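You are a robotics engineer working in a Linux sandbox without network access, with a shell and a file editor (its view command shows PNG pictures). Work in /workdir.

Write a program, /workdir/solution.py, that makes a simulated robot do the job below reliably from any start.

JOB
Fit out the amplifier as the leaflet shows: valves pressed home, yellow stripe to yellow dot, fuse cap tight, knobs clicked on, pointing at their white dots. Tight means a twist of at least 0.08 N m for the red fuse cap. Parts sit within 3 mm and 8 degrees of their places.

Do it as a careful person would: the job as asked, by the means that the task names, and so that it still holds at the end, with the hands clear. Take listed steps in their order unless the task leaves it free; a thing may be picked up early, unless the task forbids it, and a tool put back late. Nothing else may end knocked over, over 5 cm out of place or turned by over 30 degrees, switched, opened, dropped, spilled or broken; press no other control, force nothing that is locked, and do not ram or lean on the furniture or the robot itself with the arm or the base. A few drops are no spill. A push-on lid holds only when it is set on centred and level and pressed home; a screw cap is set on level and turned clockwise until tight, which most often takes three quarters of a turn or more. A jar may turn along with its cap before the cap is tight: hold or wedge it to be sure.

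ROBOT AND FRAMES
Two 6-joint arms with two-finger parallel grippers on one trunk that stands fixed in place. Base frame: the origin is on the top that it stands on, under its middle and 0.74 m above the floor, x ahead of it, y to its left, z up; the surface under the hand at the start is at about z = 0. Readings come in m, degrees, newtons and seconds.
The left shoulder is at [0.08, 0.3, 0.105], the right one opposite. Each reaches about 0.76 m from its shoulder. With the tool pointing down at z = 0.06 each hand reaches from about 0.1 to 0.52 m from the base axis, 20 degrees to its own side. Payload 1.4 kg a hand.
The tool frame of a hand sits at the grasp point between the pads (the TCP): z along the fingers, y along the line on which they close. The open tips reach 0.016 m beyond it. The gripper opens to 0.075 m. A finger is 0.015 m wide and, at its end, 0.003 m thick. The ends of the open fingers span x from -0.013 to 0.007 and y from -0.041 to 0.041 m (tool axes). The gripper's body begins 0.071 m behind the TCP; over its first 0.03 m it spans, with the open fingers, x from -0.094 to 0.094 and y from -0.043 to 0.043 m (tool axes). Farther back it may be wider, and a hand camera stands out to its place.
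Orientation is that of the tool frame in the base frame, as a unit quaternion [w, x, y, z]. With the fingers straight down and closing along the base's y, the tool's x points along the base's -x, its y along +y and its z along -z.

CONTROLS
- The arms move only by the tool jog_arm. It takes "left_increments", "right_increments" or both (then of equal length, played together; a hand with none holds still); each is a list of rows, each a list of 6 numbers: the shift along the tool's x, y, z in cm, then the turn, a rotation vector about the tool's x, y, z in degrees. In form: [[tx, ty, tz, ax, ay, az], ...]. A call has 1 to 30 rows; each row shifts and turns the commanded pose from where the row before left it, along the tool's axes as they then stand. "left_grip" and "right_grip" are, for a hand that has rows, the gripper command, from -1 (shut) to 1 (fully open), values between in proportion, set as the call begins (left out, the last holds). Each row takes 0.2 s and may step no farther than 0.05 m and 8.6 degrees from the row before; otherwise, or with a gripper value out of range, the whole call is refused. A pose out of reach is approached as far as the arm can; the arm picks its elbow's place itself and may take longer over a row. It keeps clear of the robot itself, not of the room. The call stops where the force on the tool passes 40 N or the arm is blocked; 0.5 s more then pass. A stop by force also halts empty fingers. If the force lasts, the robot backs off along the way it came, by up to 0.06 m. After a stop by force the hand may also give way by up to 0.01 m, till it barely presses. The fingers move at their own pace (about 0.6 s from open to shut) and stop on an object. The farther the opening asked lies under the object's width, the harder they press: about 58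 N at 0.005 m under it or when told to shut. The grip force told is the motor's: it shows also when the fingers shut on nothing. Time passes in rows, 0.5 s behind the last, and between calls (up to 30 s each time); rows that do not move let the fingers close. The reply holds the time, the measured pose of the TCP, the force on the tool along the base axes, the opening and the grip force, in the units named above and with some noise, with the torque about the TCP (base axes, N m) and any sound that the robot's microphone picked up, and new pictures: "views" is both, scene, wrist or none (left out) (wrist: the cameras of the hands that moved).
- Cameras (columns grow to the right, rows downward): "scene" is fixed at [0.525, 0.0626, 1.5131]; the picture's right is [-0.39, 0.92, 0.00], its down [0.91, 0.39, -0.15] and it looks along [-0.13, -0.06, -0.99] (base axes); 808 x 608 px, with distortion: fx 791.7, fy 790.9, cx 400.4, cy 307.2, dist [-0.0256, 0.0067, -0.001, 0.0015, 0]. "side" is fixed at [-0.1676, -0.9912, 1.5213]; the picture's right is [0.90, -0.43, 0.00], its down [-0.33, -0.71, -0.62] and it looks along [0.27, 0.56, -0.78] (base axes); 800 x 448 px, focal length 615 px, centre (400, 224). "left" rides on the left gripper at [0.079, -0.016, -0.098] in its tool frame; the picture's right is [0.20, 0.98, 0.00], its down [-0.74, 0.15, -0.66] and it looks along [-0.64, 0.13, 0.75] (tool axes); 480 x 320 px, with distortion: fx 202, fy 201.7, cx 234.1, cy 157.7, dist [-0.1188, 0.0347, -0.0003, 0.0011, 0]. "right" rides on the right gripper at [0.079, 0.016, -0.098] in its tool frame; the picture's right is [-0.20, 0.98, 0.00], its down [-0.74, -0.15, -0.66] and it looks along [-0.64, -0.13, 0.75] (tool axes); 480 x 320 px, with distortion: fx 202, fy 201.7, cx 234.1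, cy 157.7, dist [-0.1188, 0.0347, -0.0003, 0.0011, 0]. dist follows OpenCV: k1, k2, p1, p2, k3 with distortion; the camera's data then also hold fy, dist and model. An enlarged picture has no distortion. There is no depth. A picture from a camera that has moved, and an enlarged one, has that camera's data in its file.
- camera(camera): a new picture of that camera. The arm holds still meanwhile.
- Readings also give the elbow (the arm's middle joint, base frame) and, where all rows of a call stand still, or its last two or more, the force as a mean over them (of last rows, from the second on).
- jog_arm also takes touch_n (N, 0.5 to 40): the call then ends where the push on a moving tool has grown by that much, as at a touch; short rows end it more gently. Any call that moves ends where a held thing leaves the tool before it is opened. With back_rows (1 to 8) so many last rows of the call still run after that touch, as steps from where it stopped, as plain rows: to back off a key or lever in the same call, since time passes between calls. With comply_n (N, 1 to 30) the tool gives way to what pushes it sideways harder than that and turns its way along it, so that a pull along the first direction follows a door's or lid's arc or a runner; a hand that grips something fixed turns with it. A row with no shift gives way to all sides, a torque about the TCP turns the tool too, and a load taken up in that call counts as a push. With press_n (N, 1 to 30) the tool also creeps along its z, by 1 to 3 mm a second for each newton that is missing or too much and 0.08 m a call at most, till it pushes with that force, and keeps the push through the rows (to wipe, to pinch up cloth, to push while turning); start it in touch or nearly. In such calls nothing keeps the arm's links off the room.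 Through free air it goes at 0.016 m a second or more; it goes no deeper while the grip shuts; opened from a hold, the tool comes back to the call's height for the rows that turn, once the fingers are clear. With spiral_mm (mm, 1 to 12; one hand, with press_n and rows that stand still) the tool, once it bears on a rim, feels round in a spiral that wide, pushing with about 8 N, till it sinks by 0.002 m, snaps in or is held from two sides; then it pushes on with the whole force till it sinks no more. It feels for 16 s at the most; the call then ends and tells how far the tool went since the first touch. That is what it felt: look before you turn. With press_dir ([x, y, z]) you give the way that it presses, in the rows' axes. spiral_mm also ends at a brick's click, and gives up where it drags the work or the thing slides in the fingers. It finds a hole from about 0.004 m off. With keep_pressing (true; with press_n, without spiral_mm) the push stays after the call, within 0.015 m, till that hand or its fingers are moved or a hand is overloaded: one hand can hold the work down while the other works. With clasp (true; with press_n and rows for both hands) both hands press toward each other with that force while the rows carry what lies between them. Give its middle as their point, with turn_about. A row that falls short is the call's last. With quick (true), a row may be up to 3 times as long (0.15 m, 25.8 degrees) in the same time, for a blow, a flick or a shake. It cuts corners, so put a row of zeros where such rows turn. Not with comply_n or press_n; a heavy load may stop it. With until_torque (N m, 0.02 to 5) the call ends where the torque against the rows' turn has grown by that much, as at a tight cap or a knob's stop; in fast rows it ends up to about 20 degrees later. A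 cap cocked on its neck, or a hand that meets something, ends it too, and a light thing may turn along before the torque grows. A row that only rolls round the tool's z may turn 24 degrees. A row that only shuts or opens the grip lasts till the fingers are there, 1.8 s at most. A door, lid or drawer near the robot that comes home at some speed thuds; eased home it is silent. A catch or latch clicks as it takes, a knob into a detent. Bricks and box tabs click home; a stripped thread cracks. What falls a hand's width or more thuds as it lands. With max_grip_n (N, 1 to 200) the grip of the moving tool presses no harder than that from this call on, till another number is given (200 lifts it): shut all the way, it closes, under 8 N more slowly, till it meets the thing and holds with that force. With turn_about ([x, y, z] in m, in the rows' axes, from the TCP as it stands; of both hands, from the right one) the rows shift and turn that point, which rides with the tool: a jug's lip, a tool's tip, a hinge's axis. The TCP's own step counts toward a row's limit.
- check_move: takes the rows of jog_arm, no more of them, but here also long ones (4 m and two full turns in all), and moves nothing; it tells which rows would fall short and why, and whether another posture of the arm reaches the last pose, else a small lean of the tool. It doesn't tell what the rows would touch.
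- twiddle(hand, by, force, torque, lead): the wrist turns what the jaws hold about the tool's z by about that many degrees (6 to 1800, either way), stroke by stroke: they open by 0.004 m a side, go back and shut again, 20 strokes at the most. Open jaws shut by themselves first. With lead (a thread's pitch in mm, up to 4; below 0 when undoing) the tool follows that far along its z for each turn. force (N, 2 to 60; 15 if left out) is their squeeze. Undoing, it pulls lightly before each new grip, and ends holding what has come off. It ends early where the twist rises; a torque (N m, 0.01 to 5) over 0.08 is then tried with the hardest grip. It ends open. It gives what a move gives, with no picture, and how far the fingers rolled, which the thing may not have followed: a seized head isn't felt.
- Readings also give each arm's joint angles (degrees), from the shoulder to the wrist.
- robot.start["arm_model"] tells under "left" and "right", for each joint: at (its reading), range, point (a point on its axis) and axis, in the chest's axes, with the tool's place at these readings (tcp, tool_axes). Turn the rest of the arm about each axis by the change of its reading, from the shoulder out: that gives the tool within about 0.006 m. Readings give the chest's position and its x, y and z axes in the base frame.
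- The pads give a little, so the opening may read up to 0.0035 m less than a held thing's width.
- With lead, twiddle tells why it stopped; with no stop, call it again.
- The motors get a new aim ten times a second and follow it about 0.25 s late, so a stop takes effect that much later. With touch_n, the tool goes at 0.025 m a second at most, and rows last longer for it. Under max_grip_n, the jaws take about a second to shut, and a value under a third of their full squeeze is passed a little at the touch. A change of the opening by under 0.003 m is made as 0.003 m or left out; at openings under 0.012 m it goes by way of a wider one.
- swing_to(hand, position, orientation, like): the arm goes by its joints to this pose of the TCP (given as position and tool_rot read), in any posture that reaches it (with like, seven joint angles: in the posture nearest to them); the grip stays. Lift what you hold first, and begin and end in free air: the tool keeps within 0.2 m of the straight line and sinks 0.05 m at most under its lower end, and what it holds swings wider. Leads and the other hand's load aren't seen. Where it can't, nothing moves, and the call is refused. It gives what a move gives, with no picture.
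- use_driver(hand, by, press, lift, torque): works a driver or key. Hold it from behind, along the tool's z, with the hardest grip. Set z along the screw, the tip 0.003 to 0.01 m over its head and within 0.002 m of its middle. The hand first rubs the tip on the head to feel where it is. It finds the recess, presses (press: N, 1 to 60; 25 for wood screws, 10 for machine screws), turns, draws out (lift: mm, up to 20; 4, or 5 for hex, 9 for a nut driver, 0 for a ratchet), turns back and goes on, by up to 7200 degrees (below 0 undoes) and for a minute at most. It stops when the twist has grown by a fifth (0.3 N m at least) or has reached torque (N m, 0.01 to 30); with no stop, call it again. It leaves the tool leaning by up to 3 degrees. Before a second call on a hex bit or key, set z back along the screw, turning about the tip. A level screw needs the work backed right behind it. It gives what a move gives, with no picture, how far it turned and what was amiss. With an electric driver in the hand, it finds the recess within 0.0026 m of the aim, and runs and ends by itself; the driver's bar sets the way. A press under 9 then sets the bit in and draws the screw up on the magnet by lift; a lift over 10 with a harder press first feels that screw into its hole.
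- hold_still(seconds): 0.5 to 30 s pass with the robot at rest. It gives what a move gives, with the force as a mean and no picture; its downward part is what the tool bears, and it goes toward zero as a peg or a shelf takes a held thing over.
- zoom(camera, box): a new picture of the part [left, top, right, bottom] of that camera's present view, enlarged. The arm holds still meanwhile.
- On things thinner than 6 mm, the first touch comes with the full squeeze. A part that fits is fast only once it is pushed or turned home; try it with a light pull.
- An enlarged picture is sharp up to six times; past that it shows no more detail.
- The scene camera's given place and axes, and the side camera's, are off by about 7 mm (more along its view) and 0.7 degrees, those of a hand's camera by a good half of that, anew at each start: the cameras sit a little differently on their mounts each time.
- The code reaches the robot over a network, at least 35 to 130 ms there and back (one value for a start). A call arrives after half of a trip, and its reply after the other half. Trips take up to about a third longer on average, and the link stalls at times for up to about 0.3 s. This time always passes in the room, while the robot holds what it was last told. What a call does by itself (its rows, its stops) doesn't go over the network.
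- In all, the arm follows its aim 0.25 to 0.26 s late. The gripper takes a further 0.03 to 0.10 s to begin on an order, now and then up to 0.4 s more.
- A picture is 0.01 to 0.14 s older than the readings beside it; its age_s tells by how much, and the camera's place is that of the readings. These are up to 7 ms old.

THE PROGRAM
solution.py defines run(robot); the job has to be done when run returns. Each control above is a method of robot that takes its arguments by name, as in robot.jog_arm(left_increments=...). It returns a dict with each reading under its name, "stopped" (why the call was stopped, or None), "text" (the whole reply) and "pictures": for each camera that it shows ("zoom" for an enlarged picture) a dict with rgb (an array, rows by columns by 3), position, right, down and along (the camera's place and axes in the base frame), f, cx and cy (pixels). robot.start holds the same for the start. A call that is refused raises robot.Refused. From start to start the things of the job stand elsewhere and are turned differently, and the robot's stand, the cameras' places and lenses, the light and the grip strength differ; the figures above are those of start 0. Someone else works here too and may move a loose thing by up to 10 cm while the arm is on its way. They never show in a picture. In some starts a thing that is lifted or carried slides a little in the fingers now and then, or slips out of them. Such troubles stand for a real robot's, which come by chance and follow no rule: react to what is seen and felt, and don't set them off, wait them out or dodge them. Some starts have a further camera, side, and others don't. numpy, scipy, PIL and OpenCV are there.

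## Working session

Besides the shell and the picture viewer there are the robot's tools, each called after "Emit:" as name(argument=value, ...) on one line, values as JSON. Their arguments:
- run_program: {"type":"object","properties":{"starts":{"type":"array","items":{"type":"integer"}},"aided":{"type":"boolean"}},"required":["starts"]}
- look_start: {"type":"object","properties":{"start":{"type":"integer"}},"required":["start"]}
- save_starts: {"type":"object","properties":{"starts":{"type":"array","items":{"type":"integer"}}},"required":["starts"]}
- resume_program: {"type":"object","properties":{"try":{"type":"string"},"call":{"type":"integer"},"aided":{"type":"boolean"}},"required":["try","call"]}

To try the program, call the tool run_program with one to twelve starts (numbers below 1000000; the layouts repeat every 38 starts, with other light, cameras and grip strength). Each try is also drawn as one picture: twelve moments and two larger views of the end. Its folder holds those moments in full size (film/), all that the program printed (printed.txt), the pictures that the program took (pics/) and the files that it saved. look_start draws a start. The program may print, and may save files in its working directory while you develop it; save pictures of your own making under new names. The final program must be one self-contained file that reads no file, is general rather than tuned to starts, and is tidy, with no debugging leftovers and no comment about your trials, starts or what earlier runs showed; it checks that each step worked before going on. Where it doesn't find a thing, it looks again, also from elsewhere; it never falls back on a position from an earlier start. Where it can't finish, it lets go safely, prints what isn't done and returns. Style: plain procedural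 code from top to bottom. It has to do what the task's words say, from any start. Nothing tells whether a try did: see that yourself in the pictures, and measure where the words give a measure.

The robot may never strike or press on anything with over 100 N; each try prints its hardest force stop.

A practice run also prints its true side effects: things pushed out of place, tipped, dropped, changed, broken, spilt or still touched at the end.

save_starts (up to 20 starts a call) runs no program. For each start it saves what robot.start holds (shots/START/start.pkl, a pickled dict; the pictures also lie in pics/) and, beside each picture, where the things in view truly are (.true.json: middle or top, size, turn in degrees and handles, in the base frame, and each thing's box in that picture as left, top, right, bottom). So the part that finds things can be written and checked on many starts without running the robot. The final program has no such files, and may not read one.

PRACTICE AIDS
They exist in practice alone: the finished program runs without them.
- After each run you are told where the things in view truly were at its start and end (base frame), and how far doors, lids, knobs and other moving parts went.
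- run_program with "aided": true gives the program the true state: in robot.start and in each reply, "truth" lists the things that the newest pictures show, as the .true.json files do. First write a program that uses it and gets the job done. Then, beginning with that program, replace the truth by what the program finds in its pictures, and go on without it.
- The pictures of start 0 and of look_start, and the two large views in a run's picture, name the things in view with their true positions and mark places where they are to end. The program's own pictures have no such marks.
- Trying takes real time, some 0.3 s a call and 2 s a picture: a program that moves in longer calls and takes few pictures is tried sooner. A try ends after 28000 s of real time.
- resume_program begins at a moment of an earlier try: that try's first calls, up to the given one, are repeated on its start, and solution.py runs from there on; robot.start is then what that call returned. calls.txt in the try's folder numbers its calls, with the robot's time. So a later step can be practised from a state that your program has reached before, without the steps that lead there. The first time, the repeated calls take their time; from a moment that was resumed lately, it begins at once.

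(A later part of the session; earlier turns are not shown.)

```bash
cd /workdir && cat src/i_handling.py src/y_setup.py src/z_run.py
```

```text
# ---------------------------------------------------------------- taking and leaving parts

def held_pose(hand):
    return tool(hand) @ S.arm[hand].hold


def measure_hold(hand):
    """Look how the part sits in the fingers.

    The picture tells little of depth, so the part keeps the height at which it was gripped unless it has plainly slid.
    """
    arm, item = S.arm[hand], S.arm[hand].held
    if not holds(hand, arm.route.width - 3 * MM):
        raise Setback(f"the {NAMES[item.kind]} has slipped from the fingers")
    item.pose = held_pose(hand)
    view = look(hand, around(corners(item), 0.012))
    frame = tool_at(hand, view.joints)
    level, scale, others = frame @ turn(1, arm.upward), np.repeat([MM, DEG], 3), solid_things(item)
    firm = fit_outline(thing(item.kind, frame @ arm.gripped), [view], level, scale * (1.5, 0.7, 0.05, 1, 2, 1), others)
    pivots = (0,) if firm[1] > 0.55 else (0, -20, 20, -40, 40)
    slid = max((fit_outline(thing(item.kind, frame @ turn(1, pivot * DEG) @ arm.gripped), [view], level,
                            scale * (4, 0.7, 4, 1, 9, 1), others) for pivot in pivots), key=lambda fit: fit[1])
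    moved = length(carry(slid[0], CORNERS[item.kind]) - carry(firm[0], CORNERS[item.kind])).max()  # dev
    has_slid = slid[1] > max(firm[1] / 0.65, 0.45)
    item.pose = slid[0] if has_slid else firm[0]
    log('hold', round(firm[1], 2), round(slid[1], 2), 'apart %.1f' % (moved * 1000), 'SLID' * bool(has_slid), 'moved', (inverse(frame) @ item.pose - arm.gripped)[:3, 3] * 1000, to_vector(inverse(frame) @ item.pose @ inverse(arm.gripped))[3:] / DEG, 'w %.1f' % (arm.opening * 1000), versus(item, view))  # dev
    if item.kind in MARKED:
        measure_spin(item, view)
        log('  spin', item.mark, item.profile)  # dev
    arm.hold = inverse(frame) @ item.pose
    arm.gripped = arm.hold if has_slid else arm.gripped @ turn(2, heading(inverse(arm.gripped) @ arm.hold))


def holds(hand, width):
    """Whether the fingers stand as far apart as something of this width would keep them."""
    return S.arm[hand].opening > max(width - 7 * MM, 2 * MM)


def reach_for(hand, item, grip, opening):
    """Bring the open fingers round a part, after a last look at it."""
    park(OTHER[hand])
    if opening < S.arm[hand].asked:
        set_jaws(hand, opening)
    S.shunned.append(item.pose @ grip)  # till it has worked
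    travel(hand, nearest_joints(hand, backed_off(hand, item.kind, item.pose, grip)))
    set_jaws(hand, opening)
    expected, view = middle(item), close_look(hand, item)
    score = refit(item, [view], 1 * MM, slack(item))
    score = score if score > 0.55 else settle(item, [view], 1.5 * MM, slack(item))
    log('reach', item.kind, hand, round(score, 2), (middle(item) - expected) * 1000, versus(item, view))  # dev
    if score < 0.3 or length(middle(item) - expected) > 8 * MM:
        raise Setback(f"the {NAMES[item.kind]} is not where it was")
    ready, grasp = backed_off(hand, item.kind, item.pose, grip), item.pose @ grip
    for pose in [ready] + list(between(ready, grasp, 0.02)):
        glide(hand, pose)
        miss = steer(hand, pose, FINGERTIP / 2, 1 * MM)
        if miss > 3 * MM:
            raise Setback(f"something is in the fingers' way, {miss / MM:.0f} mm off")
    S.shunned.pop()


def shut(hand, kind, width):
    """Close the fingers on a part and check that they hold it."""
    arm, opening = S.arm[hand], S.arm[hand].asked
    set_jaws(hand, 0.0, SQUEEZE[kind])
    send(hand, [arm.aim] * 2)
    if not holds(hand, width) or arm.opening > width + 4 * MM:
        log('  shut at', arm.opening * 1000)  # dev
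        S.shunned.append(tool(hand))
        set_jaws(hand, opening)
        raise Setback(f"the fingers did not close on the {NAMES[kind]}")


def pick_up(route):
    hand, item, arm = route.hand, route.item, S.arm[route.hand]
    item.checked = False
    reach_for(hand, item, route.grip, route.opening)
    shut(hand, item.kind, route.width)
    if item.mark == "exact" and lean(item.pose) > 1:  # closing fingers may roll a lying valve
        item.mark = "rough"
    arm.held, arm.hold, item.checked = item, inverse(route.grip), True
    arm.hold[[0, 2], 3] = (inverse(tool(hand)) @ item.pose)[[0, 2], 3]
    arm.gripped, arm.upward = arm.hold, np.arctan2(*tool(hand)[2, [0, 2]])
    arm.refuge, arm.route = lifted(tool(hand), 0.022), route
    glide(hand, arm.refuge)
    measure_hold(hand)


def hover(hand, pose):
    """Bring the held part to a pose, and note how far the joints' aim has to lead them for that."""
    arm, target = S.arm[hand], pose @ inverse(S.arm[hand].hold)
    glide(hand, target)
    steer(hand, target, arm.hold[:3, 3])
    arm.bias = arm.aim - joints_for(hand, target)[0]


def aim_for(hand, pose, force=0.0):
    """The joint aim with which the held part, held up at a pose, presses down with a force."""
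    arm = S.arm[hand]
    return bearing(hand, pose @ inverse(arm.hold), arm.hold[:3, 3], force) + arm.bias


def offset(hand, pose):
    return (held_pose(hand) - pose)[:3, 3]


def light_force(hand):
    return 1.5 if S.arm[hand].held.kind == "can" else 4


def tap(hand, pose, depth, first=()):
    """Lower the held part lightly from just over a pose to some depth under it."""
    force = light_force(hand)
    steps = ((4 * MM, 0), (4 * MM, 0), (-depth / 2, 0), (-depth, force), (-depth, force))
    send(hand, [*first] + [aim_for(hand, lifted(pose, height), push) for height, push in steps], 0.12)


def feel_height(hand, goal, ledge):
    """Touch down beside the way in to learn how low the held part truly hangs.

    The picture of the hold leaves its depth in doubt, so most of an error lies along the line of sight.
    """
    arm = S.arm[hand]
    beside = shift(-(11 if arm.held.kind == "cap" else 8) * MM * S.chassis.pose[:3, 1]) @ lifted(goal, ledge)
    hover(hand, lifted(beside, 6 * MM))
    for lower in (0.0, 4 * MM):
        tap(hand, lifted(beside, -lower), 3 * MM)
        error = offset(hand, beside)[2] + 0.5 * MM
        log('  felt', offset(hand, beside) * 1000, S.reply[hand + '_force'])  # dev
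        if error > -4 * MM - lower:
            break
    else:
        raise Setback(f"the {NAMES[arm.held.kind]} does not touch down")
    ray = unit(held_pose(hand)[:3, 3] - camera_pose(hand)[:3, 3])
    change = -error * np.r_[ray[:2] * ray[2] / (ray[2] ** 2 + 0.3), 1]
    log('  change', change * 1000, round(ray[2], 2))  # dev
    send(hand, [aim_for(hand, lifted(beside, error + 5 * MM))], 0.12)
    arm.gripped = arm.hold = shift(change @ tool(hand)[:3, :3]) @ arm.hold
    arm.upward = np.arctan2(*tool(hand)[2, [0, 2]])


def seek(hand, goal, ledge, depth):
    """Tap round about, at the likeliest place first, till the held part sinks some depth past a ledge.

    Returns the goal, moved sideways to where the part went in.
    """
    hover(hand, lifted(goal, ledge + 4 * MM))
    places = lattice(*[np.arange(-7, 7.1, 0.5) * MM] * 2, [0])
    odds = (1 + (length(places) / (2.5 * MM)) ** 2) ** -2.5
    near = np.exp(-(length(places[:, None] - places) / (1.5 * MM)) ** 4)
    drift, aims = np.zeros(3), []
    for _ in range(20):
        target = places[(near @ odds).argmax()]
        tap(hand, shift(target - drift) @ lifted(goal, ledge), depth, aims)
        reached = offset(hand, goal) * [1, 1, 0]
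        log('  tap', round(ledge * 1000), target[:2] * 1000, offset(hand, goal) * 1000, S.reply[hand + '_force'])  # dev
        if ledge - depth <= offset(hand, goal)[2] < ledge - depth / 2:  # half way in, held back by friction
            sink(hand, shift(reached) @ goal, ledge - depth - MM, 2 * light_force(hand))
        if offset(hand, goal)[2] < ledge - depth:
            return shift(reached) @ goal
        drift += 0.4 * (reached - target)
        odds *= 1 - 0.8 * np.exp(-(length(places - reached) / (1.5 * MM)) ** 4)
        aims = [aim_for(hand, shift(reached) @ lifted(goal, ledge + 5 * MM))]
    send(hand, aims, 0.12)
    raise Setback(f"the {NAMES[S.arm[hand].held.kind]} does not go in")


def sink(hand, goal, height, force):
    """Press the held part lightly toward a height over its goal; returns the height that it gets to."""
    send(hand, [aim_for(hand, lifted(goal, height), force)] * 2, 0.12)
    log('  sink', round(height * 1000), force, offset(hand, goal) * 1000, S.reply[hand + '_force'], S.reply.get('heard', ''))  # dev
    return offset(hand, goal)[2]


def relax(hand):
    send(hand, [S.arm[hand].joints] * 2, 0.3)


def find_key(hand, goal):
    """Turn a valve to and fro till the key of its spigot drops into the slot; returns the goal in the slot's middle."""
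    for angle in (0, 6, -6, -12, 12, 18, 24, -18, -24, -30, 30):
        if sink(hand, goal @ turn(2, angle * DEG), 5 * MM, 9) < 6.8 * MM:
            return goal @ turn(2, (angle + 3 * np.sign(angle)) * DEG)
    S.arm[hand].held.mark = "unseen"
    raise Setback("the valve's key does not find its slot")


def press_home(hand, goal):
    """Push a valve or a knob in, harder if need be, till it snaps home."""
    free, S.clicked = offset(hand, goal)[2], False
    for force in (20, 25, 30):
        try:
            sink(hand, goal, offset(hand, goal)[2], force)
        except Setback as trouble:
            log('  stop', str(trouble)[:100], S.clicked)  # dev
        relax(hand)
        log('  relaxed', offset(hand, goal) * 1000, to_vector(inverse(goal) @ held_pose(hand))[3:] / DEG)  # dev
        if S.clicked or offset(hand, goal)[2] < free - 3 * MM:
            return
    raise Setback(f"the {NAMES[S.arm[hand].held.kind]} does not snap home")


def let_go(hand, opening, pose):
    """Open the fingers and draw them off the part, which stays at a pose."""
    arm, item = S.arm[hand], S.arm[hand].held
    relax(hand)
    set_jaws(hand, opening)
    arm.refuge = backed_off(hand, item.kind, held_pose(hand), inverse(arm.hold))
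    arm.held, item.pose = None, pose
    glide(hand, arm.refuge)


def carry_over(hand, pose, height):
    """Take the held part to some height over a pose; returns whether it is then still held as was thought."""
    arm = S.arm[hand]
    log('put', arm.held.kind, pose[:3, 3] * 1000, 'lean', round(lean(pose) / DEG), 'tilt', round(180 - lean(arm.hold) / DEG))  # dev
    travel(hand, nearest_joints(hand, lifted(pose, height) @ inverse(arm.hold)))
    before = arm.hold
    measure_hold(hand)
    change = to_vector(arm.hold @ inverse(before))
    return length(change[:3]) < 5 * MM and length(change[3:]) < 6 * DEG


def set_aside(hand, pose, opening, regardless):
    """Leave the held part in a hole of a block or on the table; if `regardless`, even where it stops short."""
    item, block = S.arm[hand].held, in_block(S.arm[hand].held.kind, pose)
    if block:
        trial, view = thing(block.kind, block.pose, stands_for=block), look(hand)
        score = refit(trial, [view], 1.5 * MM)
        log('  block', round(score, 2), round(colour_match(trial, [view]), 2), (trial.pose @ inverse(block.pose) @ pose - pose)[:3, 3] * 1000, versus(trial, view))  # dev
        if score < 0.18 and colour_match(block, [view]) < 0.25:
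            raise Setback(f"the {block.kind} is not where it was")
        if score > 0.4:
            pose, block.pose = trial.pose @ inverse(block.pose) @ pose, trial.pose
        pose = seek(hand, pose, 13.5 * MM, 6 * MM)
    else:
        hover(hand, lifted(pose, 5 * MM))
    if sink(hand, pose, 0.0, 2.5) > 8 * MM and not regardless:
        raise Setback(f"the {NAMES[item.kind]} does not go down")
    item.checked = lean(pose) < 1 and (item.kind not in VALVES or item.mark == "exact") and not regardless
    let_go(hand, opening, shift(offset(hand, pose) * [1, 1, 0]) @ pose)


def insert(hand, seat, opening):
    """Fit the held part into its seat, let go, and check that it is there."""
    item, goal = S.arm[hand].held, seat
    ledges = np.array(LEDGES[item.kind]) * MM
    if item.kind not in ("can", "fuse"):
        feel_height(hand, seat, ledges[0])
    if item.kind == "cap":  # it passes the fuse with room to spare
        hover(hand, lifted(seat, ledges[0] + 4 * MM))
        ledges = ledges[1:]
    for ledge in ledges:
        goal = seek(hand, goal, ledge, 3 * MM)
    if item.kind in VALVES:
        goal = find_key(hand, goal)
    elif sink(hand, goal, 0.0, 3) > 4 * MM:
        raise Setback(f"the {NAMES[item.kind]} does not go down")
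    if item.kind in MARKED:
        press_home(hand, goal)
    seat, item.home = lifted(seat, -4 * MM * (item.kind == "fuse")), True
    let_go(hand, opening, seat)
    view = close_look(hand, item)
    score = refit(item, [view], 0.7 * MM, 2 * MM)
    if item.kind == "knob":
        measure_spin(item, view)
    error = to_vector(inverse(seat) @ item.pose)
    log('seated', round(score, 2), error * np.repeat([1000, 1 / DEG], 3), item.kind == 'knob' and item.profile, versus(item, view))  # dev
    if score < 0.4 or abs(error[2]) > 3 * MM or abs(error[5]) > 5 * DEG:
        item.pose = seat
        score = inspect(item, 2 * MM)
        error = to_vector(inverse(seat) @ item.pose)
        log('  again', error * np.repeat([1000, 1 / DEG], 3))  # dev
    if score < 0.25 or abs(error[2]) > 4 * MM or (item.kind == "knob" and abs(error[5]) > 6 * DEG):
        item.home = item.checked = False
        raise Setback(f"the {NAMES[item.kind]} is not in its seat")
    item.pose = seat


def put_down(route):
    """Leave the held part in its seat if this grip allows, else where a better grip can be had."""
    route.tries += 1
    pose, seated = choose_place(route)
    S.shunned.append(pose @ inverse(S.arm[route.hand].hold))
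    if not carry_over(route.hand, pose, (LEDGES[route.item.kind][0] + 7 if seated else 20) * MM):
        log('  hold changed')  # dev
        route.tries -= 0.75  # the place is chosen anew
    elif seated:
        insert(route.hand, pose, route.width + 8 * MM)
    else:
        set_aside(route.hand, pose, route.width + 8 * MM, route.tries > 3)
    S.shunned.pop()


def stroke_for(cap):
    """The hand and the longest run of grips through which it can turn the cap clockwise."""
    grips, width, _ = grip_families("cap")[0]
    lowest_place, runs = lifted(cap.pose, HOLDER_TOP - 7 * MM - THREAD - cap.pose[2, 3]), []
    for hand in SIDE:
        costs = grip_costs(hand, cap, lowest_place, grips, THREAD, width + 9 * MM)
        for tilt in range(grips.shape[1]):
            for first in range(STEPS):
                azimuths = (first - np.arange(16)) % STEPS
                run = costs[azimuths, tilt]
                for count in range(3, np.isfinite(np.cumsum(run)).sum() + 1):
                    runs.append((np.log(count - 1.5) - 0.3 * run[:count].max() - grips[0, tilt, 2, 2] * 2, hand, grips[azimuths[:count], tilt]))
    if not runs:
        raise Setback("there is no room to turn the fuse cap")
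    return max(runs, key=lambda run: run[0])[1:]


def twist(hand, poses):
    """Turn the gripped cap through these tool poses; returns how far the hand lags and which torque it meets."""
    try:
        send(hand, [bearing(hand, pose, FINGERTIP / 2, 2) for pose in [*poses, poses[-1]]], 0.7)
    except Setback:
        return np.array([np.pi, 0.0])
    log('  lag', round(to_vector(tool(hand) @ inverse(poses[-1]))[5] / DEG, 2), S.reply[hand + '_torque'], S.reply[hand + '_grasp_force'])  # dev
    return np.array([to_vector(tool(hand) @ inverse(poses[-1]))[5], S.reply[hand + "_torque"][2]])


def screw_on(cap):
    """Turn the cap, stroke by stroke, till it has stood against the fingers' twist in three grips running."""
    hand, grips = stroke_for(cap)
    width, seat = GRIPS["cap"][0][2] * MM, S.chassis.pose @ shift(HOLDER - 7 * MM * UP)
    reach_for(hand, cap, grips[0], width + 9 * MM)
    log('stroke', hand, 10 * (len(grips) - 1), 'tilt', np.arccos(-grips[0, 2, 2]) / DEG)  # dev
    place, turned, stands, readings = cap.pose, 0, 0, [np.zeros(2)] * 3
    while stands < 3 and turned < 1800:
        poses = lifted(place, seat[2, 3] - place[2, 3] - min((turned + 60) / 360 * LEAD, THREAD)) @ grips
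        steer(hand, poses[0], FINGERTIP / 2, 1 * MM)
        shut(hand, "cap", width)
        for steps in np.array_split(np.arange(1, len(grips)), (len(grips) + 2) // 4):
            readings.append(twist(hand, poses[steps]))
            stands = (stands + 1) * (readings[-1] - np.percentile(readings, 35, 0) > [1 * DEG, 0.13]).any()
            turned += 10 * len(steps)
            if stands:
                break
        log('  turned', turned, stands)  # dev
        set_jaws(hand, width + 9 * MM)
        send(hand, joints_for(hand, poses[[*range(steps[-1], 0, -2), 0, 0]])[0], 0.8)
    glide(hand, backed_off(hand, "cap", place, grips[0]))
    cap.pose, view = lifted(place, seat[2, 3] - place[2, 3] - THREAD), close_look(hand, cap)
    score = refit(cap, [view], 0.7 * MM, 2 * MM)
    log('screwed', round(score, 2), (cap.pose - seat)[:3, 3] * 1000, versus(cap, view))  # dev
    if stands < 3 or cap.pose[2, 3] > seat[2, 3] - THREAD / 2:
        raise Setback("the fuse cap is not tight")
    S.tight = True


# ---------------------------------------------------------------- the job

PATIENCE = 7  # setbacks with one part before giving up


def set_up(robot):
    S.robot, S.things, S.shunned, S.ghosts, S.random = robot, [], [], [], np.random.default_rng(0)
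    S.lens, S.clicked, S.tight = robot.start["pictures"], False, False
    S.scene_pose = stated_pose(S.lens["scene"])
    S.arm = {hand: SimpleNamespace(errors=USUAL_ERRORS.copy(), sightings=[], held=None, asked=0.075, refuge=None,
                                   mount=inverse(read_pose(robot.start, hand))
                                   @ stated_pose(robot.start["pictures"][hand])) for hand in SIDE}
    take_in(robot.start)
    for arm in S.arm.values():
        arm.aim = arm.joints


def rise(hand):
    """Lift the hand from among the parts at the start and swing it out of the way."""
    aim = S.arm[hand].aim
    pose, swing = link_frames(hand, aim)[6], turn(2, aim[0])
    aims = []
    for share in np.linspace(0.2, 1, 5):
        raised = swing @ turn(1, -35 * DEG * share) @ inverse(swing) @ pose
        raised[:3, 3] = pose[:3, 3] + 0.13 * share * UP
        aims.append(nominal_joints(hand, raised)[0])
    send(hand, aims + [np.r_[aim[0], parked(hand)[1:]], parked(hand), parked(hand)])


def find_chassis():
    """Fix the frame: find the chassis and the leaflet, and locate the scene camera against the chassis."""
    for swing in (125, 90, 60):
        view = look("scene")
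        rough, _ = socket_pattern(view, shift([0.4, 0, 0]), 0.4, np.arange(0, 360, 2) * DEG)
        close = look("scene", corners(thing("chassis", rough)))
        pose = chassis_from(close, rough, 0.03)
        located = pose is not None and locate_camera(close, pose, (0.01, 0.7 * DEG))
        if located:
            S.chassis, S.scene_pose, view.pose = thing("chassis", pose), located[0], located[0]
            S.things, S.last_seen = [S.chassis, thing("leaflet", find_leaflet(view))], pose[:3, 3]
            return
        for hand in SIDE:
            park(hand, swing - 30)
    raise Setback("the amplifier is not to be seen")


def draw_back(hand):
    """Get a hand clear after a setback, and see whether it still holds its part."""
    arm = S.arm[hand]
    if arm.held:
        send(hand, [arm.aim] * 4)
        if not holds(hand, arm.route.width - 3 * MM):
            log('LOST', arm.held.kind)  # dev
            forget(arm.held)
            arm.held = None
    if arm.refuge is not None and length((tool(hand) - arm.refuge)[:3, 3]) > 6 * MM:
        refuge, arm.refuge = arm.refuge, None
        glide(hand, refuge)


def loose(kind):
    return [item for item in S.things if item.kind == kind and not item.home]


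def next_route(kind, seat):
    """A way to the seat for one of the loose parts of a kind, standing ones first."""
    inspect_new()
    if not loose(kind):
        survey([kind])
    for item in sorted(loose(kind), key=lambda item: lean(item.pose)):
        route = plan(item, seat)
        if route:
            log('=== leg', kind, route.hand, 'cost %.1f' % route.cost, 'at', middle(item) * 100, 'lean', round(lean(item.pose) / DEG), item.mark, 'tilt', round(180 - lean(route.grip) / DEG), 'h', round(carry(route.grip, 7 * MM * UP)[2] * 1000), 'open', round(route.opening * 1000), 't', round(S.reply['t']))  # dev
            return route
    raise Setback(f"no {NAMES[kind]} can be reached")


def fitted(kind, seat):
    return next((item for item in S.things
                 if item.home and item.kind == kind and length((item.pose - seat)[:2, 3]) < 5 * MM), None)


def fit_part(kind, seat):
    """Bring one part of a kind to a seat, with new grips where needed and a new look round after each setback."""
    trouble, setbacks = None, 0
    for _ in range(24):
        try:
            if trouble:
                for hand in SIDE:
                    draw_back(hand)
                survey([kind])
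                trouble = None
            checkpoint('leg')  # dev
            holding = [arm.route for arm in S.arm.values() if arm.held]
            if holding:
                put_down(holding[0])
            elif not fitted(kind, seat):
                pick_up(next_route(kind, seat))
            elif kind == "cap" and not S.tight:
                screw_on(fitted(kind, seat))
            else:
                return
        except Setback as error:
            log('SETBACK', str(error)[:150])  # dev
            trouble, setbacks = error, setbacks + 1
            if setbacks > PATIENCE:
                raise
    raise Setback(f"no grip takes the {NAMES[kind]} to its seat")


def prepare():
    for hand in SIDE:
        rise(hand)
    find_chassis()
    for hand in SIDE:
        calibrate(hand)
        park(hand)
    checkpoint('cal')  # dev
    survey()


def withdraw(hand):
    """Put down what a hand still holds, and park it."""
    arm = S.arm[hand]
    for _ in range(4):
        try:
            draw_back(hand)
            if arm.held:
                arm.route.tries = max(arm.route.tries, 2)
                put_down(arm.route)
            return park(hand)
        except Setback as trouble:
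            print(trouble)


def run(robot):
    set_up(robot)
    steps = seats()
    try:
        prepare()
        while steps:
            kind, seat = steps[0]
            fit_part(kind, S.chassis.pose @ seat)
            steps.pop(0)
    except Setback as trouble:
        print(f"Stopped: {trouble}. Not fitted: {', '.join(NAMES[kind] for kind, _ in steps)}.")
    for hand in SIDE:
        withdraw(hand)
```

```bash
cd /workdir && cat dev/harness.py dev/full.py dev/prep.py tools/build.sh tools/brief.sh tools/res.sh tools/ed.py
```

```text
# ======== development harness (not in the final program)
import pickle, time, traceback, os, glob, re
np.set_printoptions(precision=1, suppress=True, linewidth=200)
LOG = open('log.txt', 'w')
def log(*a):
    print(re.sub(r'np\.float\d+|np\.', '', ' '.join(['[%d]' % getattr(S, 'calls', 0)] + [('%.2f' % x if isinstance(x, (float, np.floating)) else str(x)) for x in a])), file=LOG, flush=True)
WALL = {}; LIMIT = 2400
class Counted:
    def __init__(self, robot):
        self.robot, self.start, self.Refused = robot, robot.start, robot.Refused
    def __getattr__(self, name):
        def call(**k):
            S.calls += 1
            if S.reply['t'] > LIMIT if hasattr(S, 'reply') else 0: raise RuntimeError('time limit')
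            t0 = time.time(); r = getattr(self.robot, name)(**k)
            w = WALL.setdefault(name, [0, 0]); w[0] += 1; w[1] += time.time() - t0
            if r.get('truth'):
                S.truth = r['truth']
                for t in S.truth:
                    if 'chassis' in t['name']: S.true_chassis = t
            if r.get('stopped') or r.get('heard') not in (None, 'snap'): log('  !!', name, r.get('stopped'), r.get('heard'))
            return r
        return call
def checkpoint(name):
    pickle.dump({k: v for k, v in vars(S).items() if k != 'robot'}, open(f'ck_{S.calls}.pkl', 'wb'))
def restore(robot, path):
    vars(S).update(pickle.load(open('/workdir/' + path, 'rb')))
    S.robot = Counted(robot)
TRUE_NAME = {'tall':'tall v','fat':'fat v','short':'short v','can':'screen','knob':'knob','cap':'fuse cap','large block':'large','small block':'small','fuse':'cartr'}
def snap(it, view):
    w = SimpleNamespace(**vars(view)); w.rgb = view.rgb.astype(np.uint8); w.colours = {}
    os.makedirs('v', exist_ok=True)
    pickle.dump((w, it.kind, it.pose, [(o.kind, o.pose) for o in solid_things(it) if length(o.pose[:3, 3] - it.pose[:3, 3]) > .008 or o.kind != it.kind], getattr(S, 'truth', None)), open('v/%d.pkl' % S.calls, 'wb'))
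def versus(it, view=None):
    if view: snap(it, view)
    if not getattr(S, 'truth', None) or not hasattr(S, 'true_chassis'): return ''
    c = S.true_chassis; F = S.chassis.pose @ inverse(shift([*c['centre'][:2], 0]) @ turn(2, c['yaw'] * DEG))
    mine = carry(it.pose, [0, 0, (HEIGHT[it.kind] - .013 * (it.kind in VALVES)) / 2])
    T = [t for t in S.truth if TRUE_NAME[it.kind] in t['name']]
    if not T: return '| no truth'
    t = min(T, key=lambda t: length(carry(F, np.array(t['centre'])) - mine))
    s = '| err %s lean %.0f/%.0f' % ((mine - carry(F, np.array(t['centre']))) * 1000, lean(it.pose) / DEG, t['tilt'])
    if it.kind in MARKED and lean(it.pose) < .2: s += ' spin %.0f' % (wrap(heading(it.pose) - heading(F) - (t['yaw'] + (90 if it.kind == 'knob' else -90)) * DEG) / DEG)
    return s
def keep(name, o):
    pickle.dump(o, open(name + '.pkl', 'wb'))
PATIENCE = 4
def work(kinds=PARTS):
    try:
        for kind, seat in seats():
            if kind in kinds:
                fit_part(kind, S.chassis.pose @ seat)
    except Setback as e: print('GAVE UP', e); log('GAVE UP', e)
    for hand in SIDE: withdraw(hand)
def begin(robot):
    S.calls = 0; set_up(Counted(robot)); S.truth = robot.start.get('truth')
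    for t in S.truth or []:
        if 'chassis' in t['name']: S.true_chassis = t
def guarded(f):
    t0 = time.process_time()
    try: f()
    except Exception:
        log(traceback.format_exc()); print(traceback.format_exc()[-300:])
    checkpoint('end'); log('END t', S.reply['t'], 'cpu', time.process_time() - t0, {k: (n, round(w)) for k, (n, w) in WALL.items()})
def run(robot):
    begin(robot)
    guarded(lambda: (prepare(), work()))
LIMIT = 700
def run(robot):
    begin(robot)
    def go():
        prepare()
        checkpoint('surveyed')
        for hand in SIDE: park(hand)
        v = look('scene', around(lattice((.1, .62), (-.52, .52), [0]), 0)); v.rgb = v.rgb.astype(np.uint8)
        keep('final', (v, S.truth))
    guarded(go)
#!/bin/sh
# build.sh [dev script]: concatenate the modules (plus harness and a dev main) into solution.py; without one, drop the "# dev" lines
cd /workdir
if [ -n "$1" ]; then cat src/[a-z]_*.py dev/harness.py dev/$1.py > solution.py; else cat src/[a-z]_*.py | grep -v '# dev$' > solution.py; fi
python3 -m py_compile solution.py && wc -l solution.py
#!/bin/sh
# brief.sh <run folder> [from] [to]: one line per leg, plus anything unusual
python3 - "$@" <<'PY'
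import sys,re
a=int(sys.argv[2]) if len(sys.argv)>2 else 0;b=int(sys.argv[3]) if len(sys.argv)>3 else 1e9
out=[];n=0;taps=0;last=None
for l in open(f'/workdir/runs/{sys.argv[1]}/log.txt'):
    m=re.match(r'\[(\d+)\] (.*)',l)
    if not m:
        if not l.startswith(' ') and l.strip(): out.append('\n'+l.strip()[:150])
        continue
    n=int(m[1]);t=re.sub(r' +',' ',re.sub(r'[()]','',m[2])).strip().replace('[ ','[').replace(' ]',']');w=t.split()
    if not a<=n<=b: continue
    if w[0]=='tap': taps+=1;continue
    if taps: out.append(f' T{taps}');taps=0
    if w[0]=='===': out.append(f'\n{n} {w[2]} {w[3][0]} c{w[5]} '+re.sub(r'.*lean (\d+) (\w)\w+ tilt (\d+) h (\S+) open \d+ t (\d+)',r'L\1\2 g\3/\4 t\5',t))
    elif w[0]=='reach': out.append(f' r{w[3][1:]}')
    elif w[0]=='hold': out.append(f' h{w[1][1:]}'+(f'/{w[2][1:]}SLID' if 'SLID' in t else ''))
    elif w[0]=='put': out.append(' >'+re.sub(r'.* (\S+)\] lean (\d+) tilt (\d+)',r'z\1 L\2 g\3',t).replace('. ',' ').replace(' L0',''))
    elif w[0]=='felt': out.append(' f'+re.search(r'(\S+)\]',t)[1])
    elif w[0]=='sink': out.append(f' s{w[2]}'*(float(w[2])>=9)+'!'*('snap' in t))
    elif w[0]=='seated': out.append(f' OK{w[1][1:]} dz'+re.search(r'\[\S+ \S+ (\S+)',t)[1]+(' sp'+re.search(r'\[.*? (\S+)\]',t)[1] if 'spin' in t else ''))
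    elif w[0]=='inspect': out.append(f' i:{w[1][:2]}{w[2]}'+re.search(r'\] \d?(\.\d+)',t)[1]+re.search(r'(exact|rough|unseen)',t)[1][0])
    elif w[0]=='scan':
        s=' scan:'+w[1][0]+'-'+','.join(re.findall(r"'(\w\w)",t))
        if not out or out[-1]!=s and not(w[1]!='scene' and out[-1].startswith(' scan:') and out[-1][8:]==s[8:]): out.append(s)
    elif w[0]=='turned': out.append(f' {w[1]}' if w[2]!='0' else '')
    elif w[0]=='block': out.append(f' b{w[1][1:]}')
    elif w[0] in('spin','relaxed','change','resync','lag'): pass
    else: out.append(f'\n   {n} {t[:130]}')
print(''.join(out))
PY
#!/bin/sh
# res.sh <run folder> <call> [code]: build a program that goes on from that checkpoint
cd /workdir
cat > dev/_res.py <<EOT
def run(robot):
    restore(robot, 'runs/$1/ck_$2.pkl'); S.truth = robot.start.get('truth') or S.truth
    guarded(lambda: (${3:-work()}))
EOT
tools/build.sh _res
import glob
def sub(old,new):
    hits=[f for f in glob.glob('/workdir/src/[a-z]_*.py') if old in open(f).read()]
    assert len(hits)==1 and open(hits[0]).read().count(old)==1,(hits,old[:80])
    s=open(hits[0]).read();open(hits[0],'w').write(s.replace(old,new))
def redef(name,new):
    import re
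    for f in glob.glob('/workdir/src/[a-z]_*.py'):
        s=open(f).read();m=re.search(r'^def %s\(.*?(?=^\S|\Z)'%name,s,re.S|re.M) if ('def %s('%name) in s else None
        if m:
            m=re.compile(r'^def %s\(.*?\n(?=\n\n\S|\Z)'%name,re.S|re.M).search(s)
            open(f,'w').write(s[:m.start()]+(new.strip('\n')+'\n' if new else '')+s[m.end()+(0 if new else 2):]);return
    raise KeyError(name)
```

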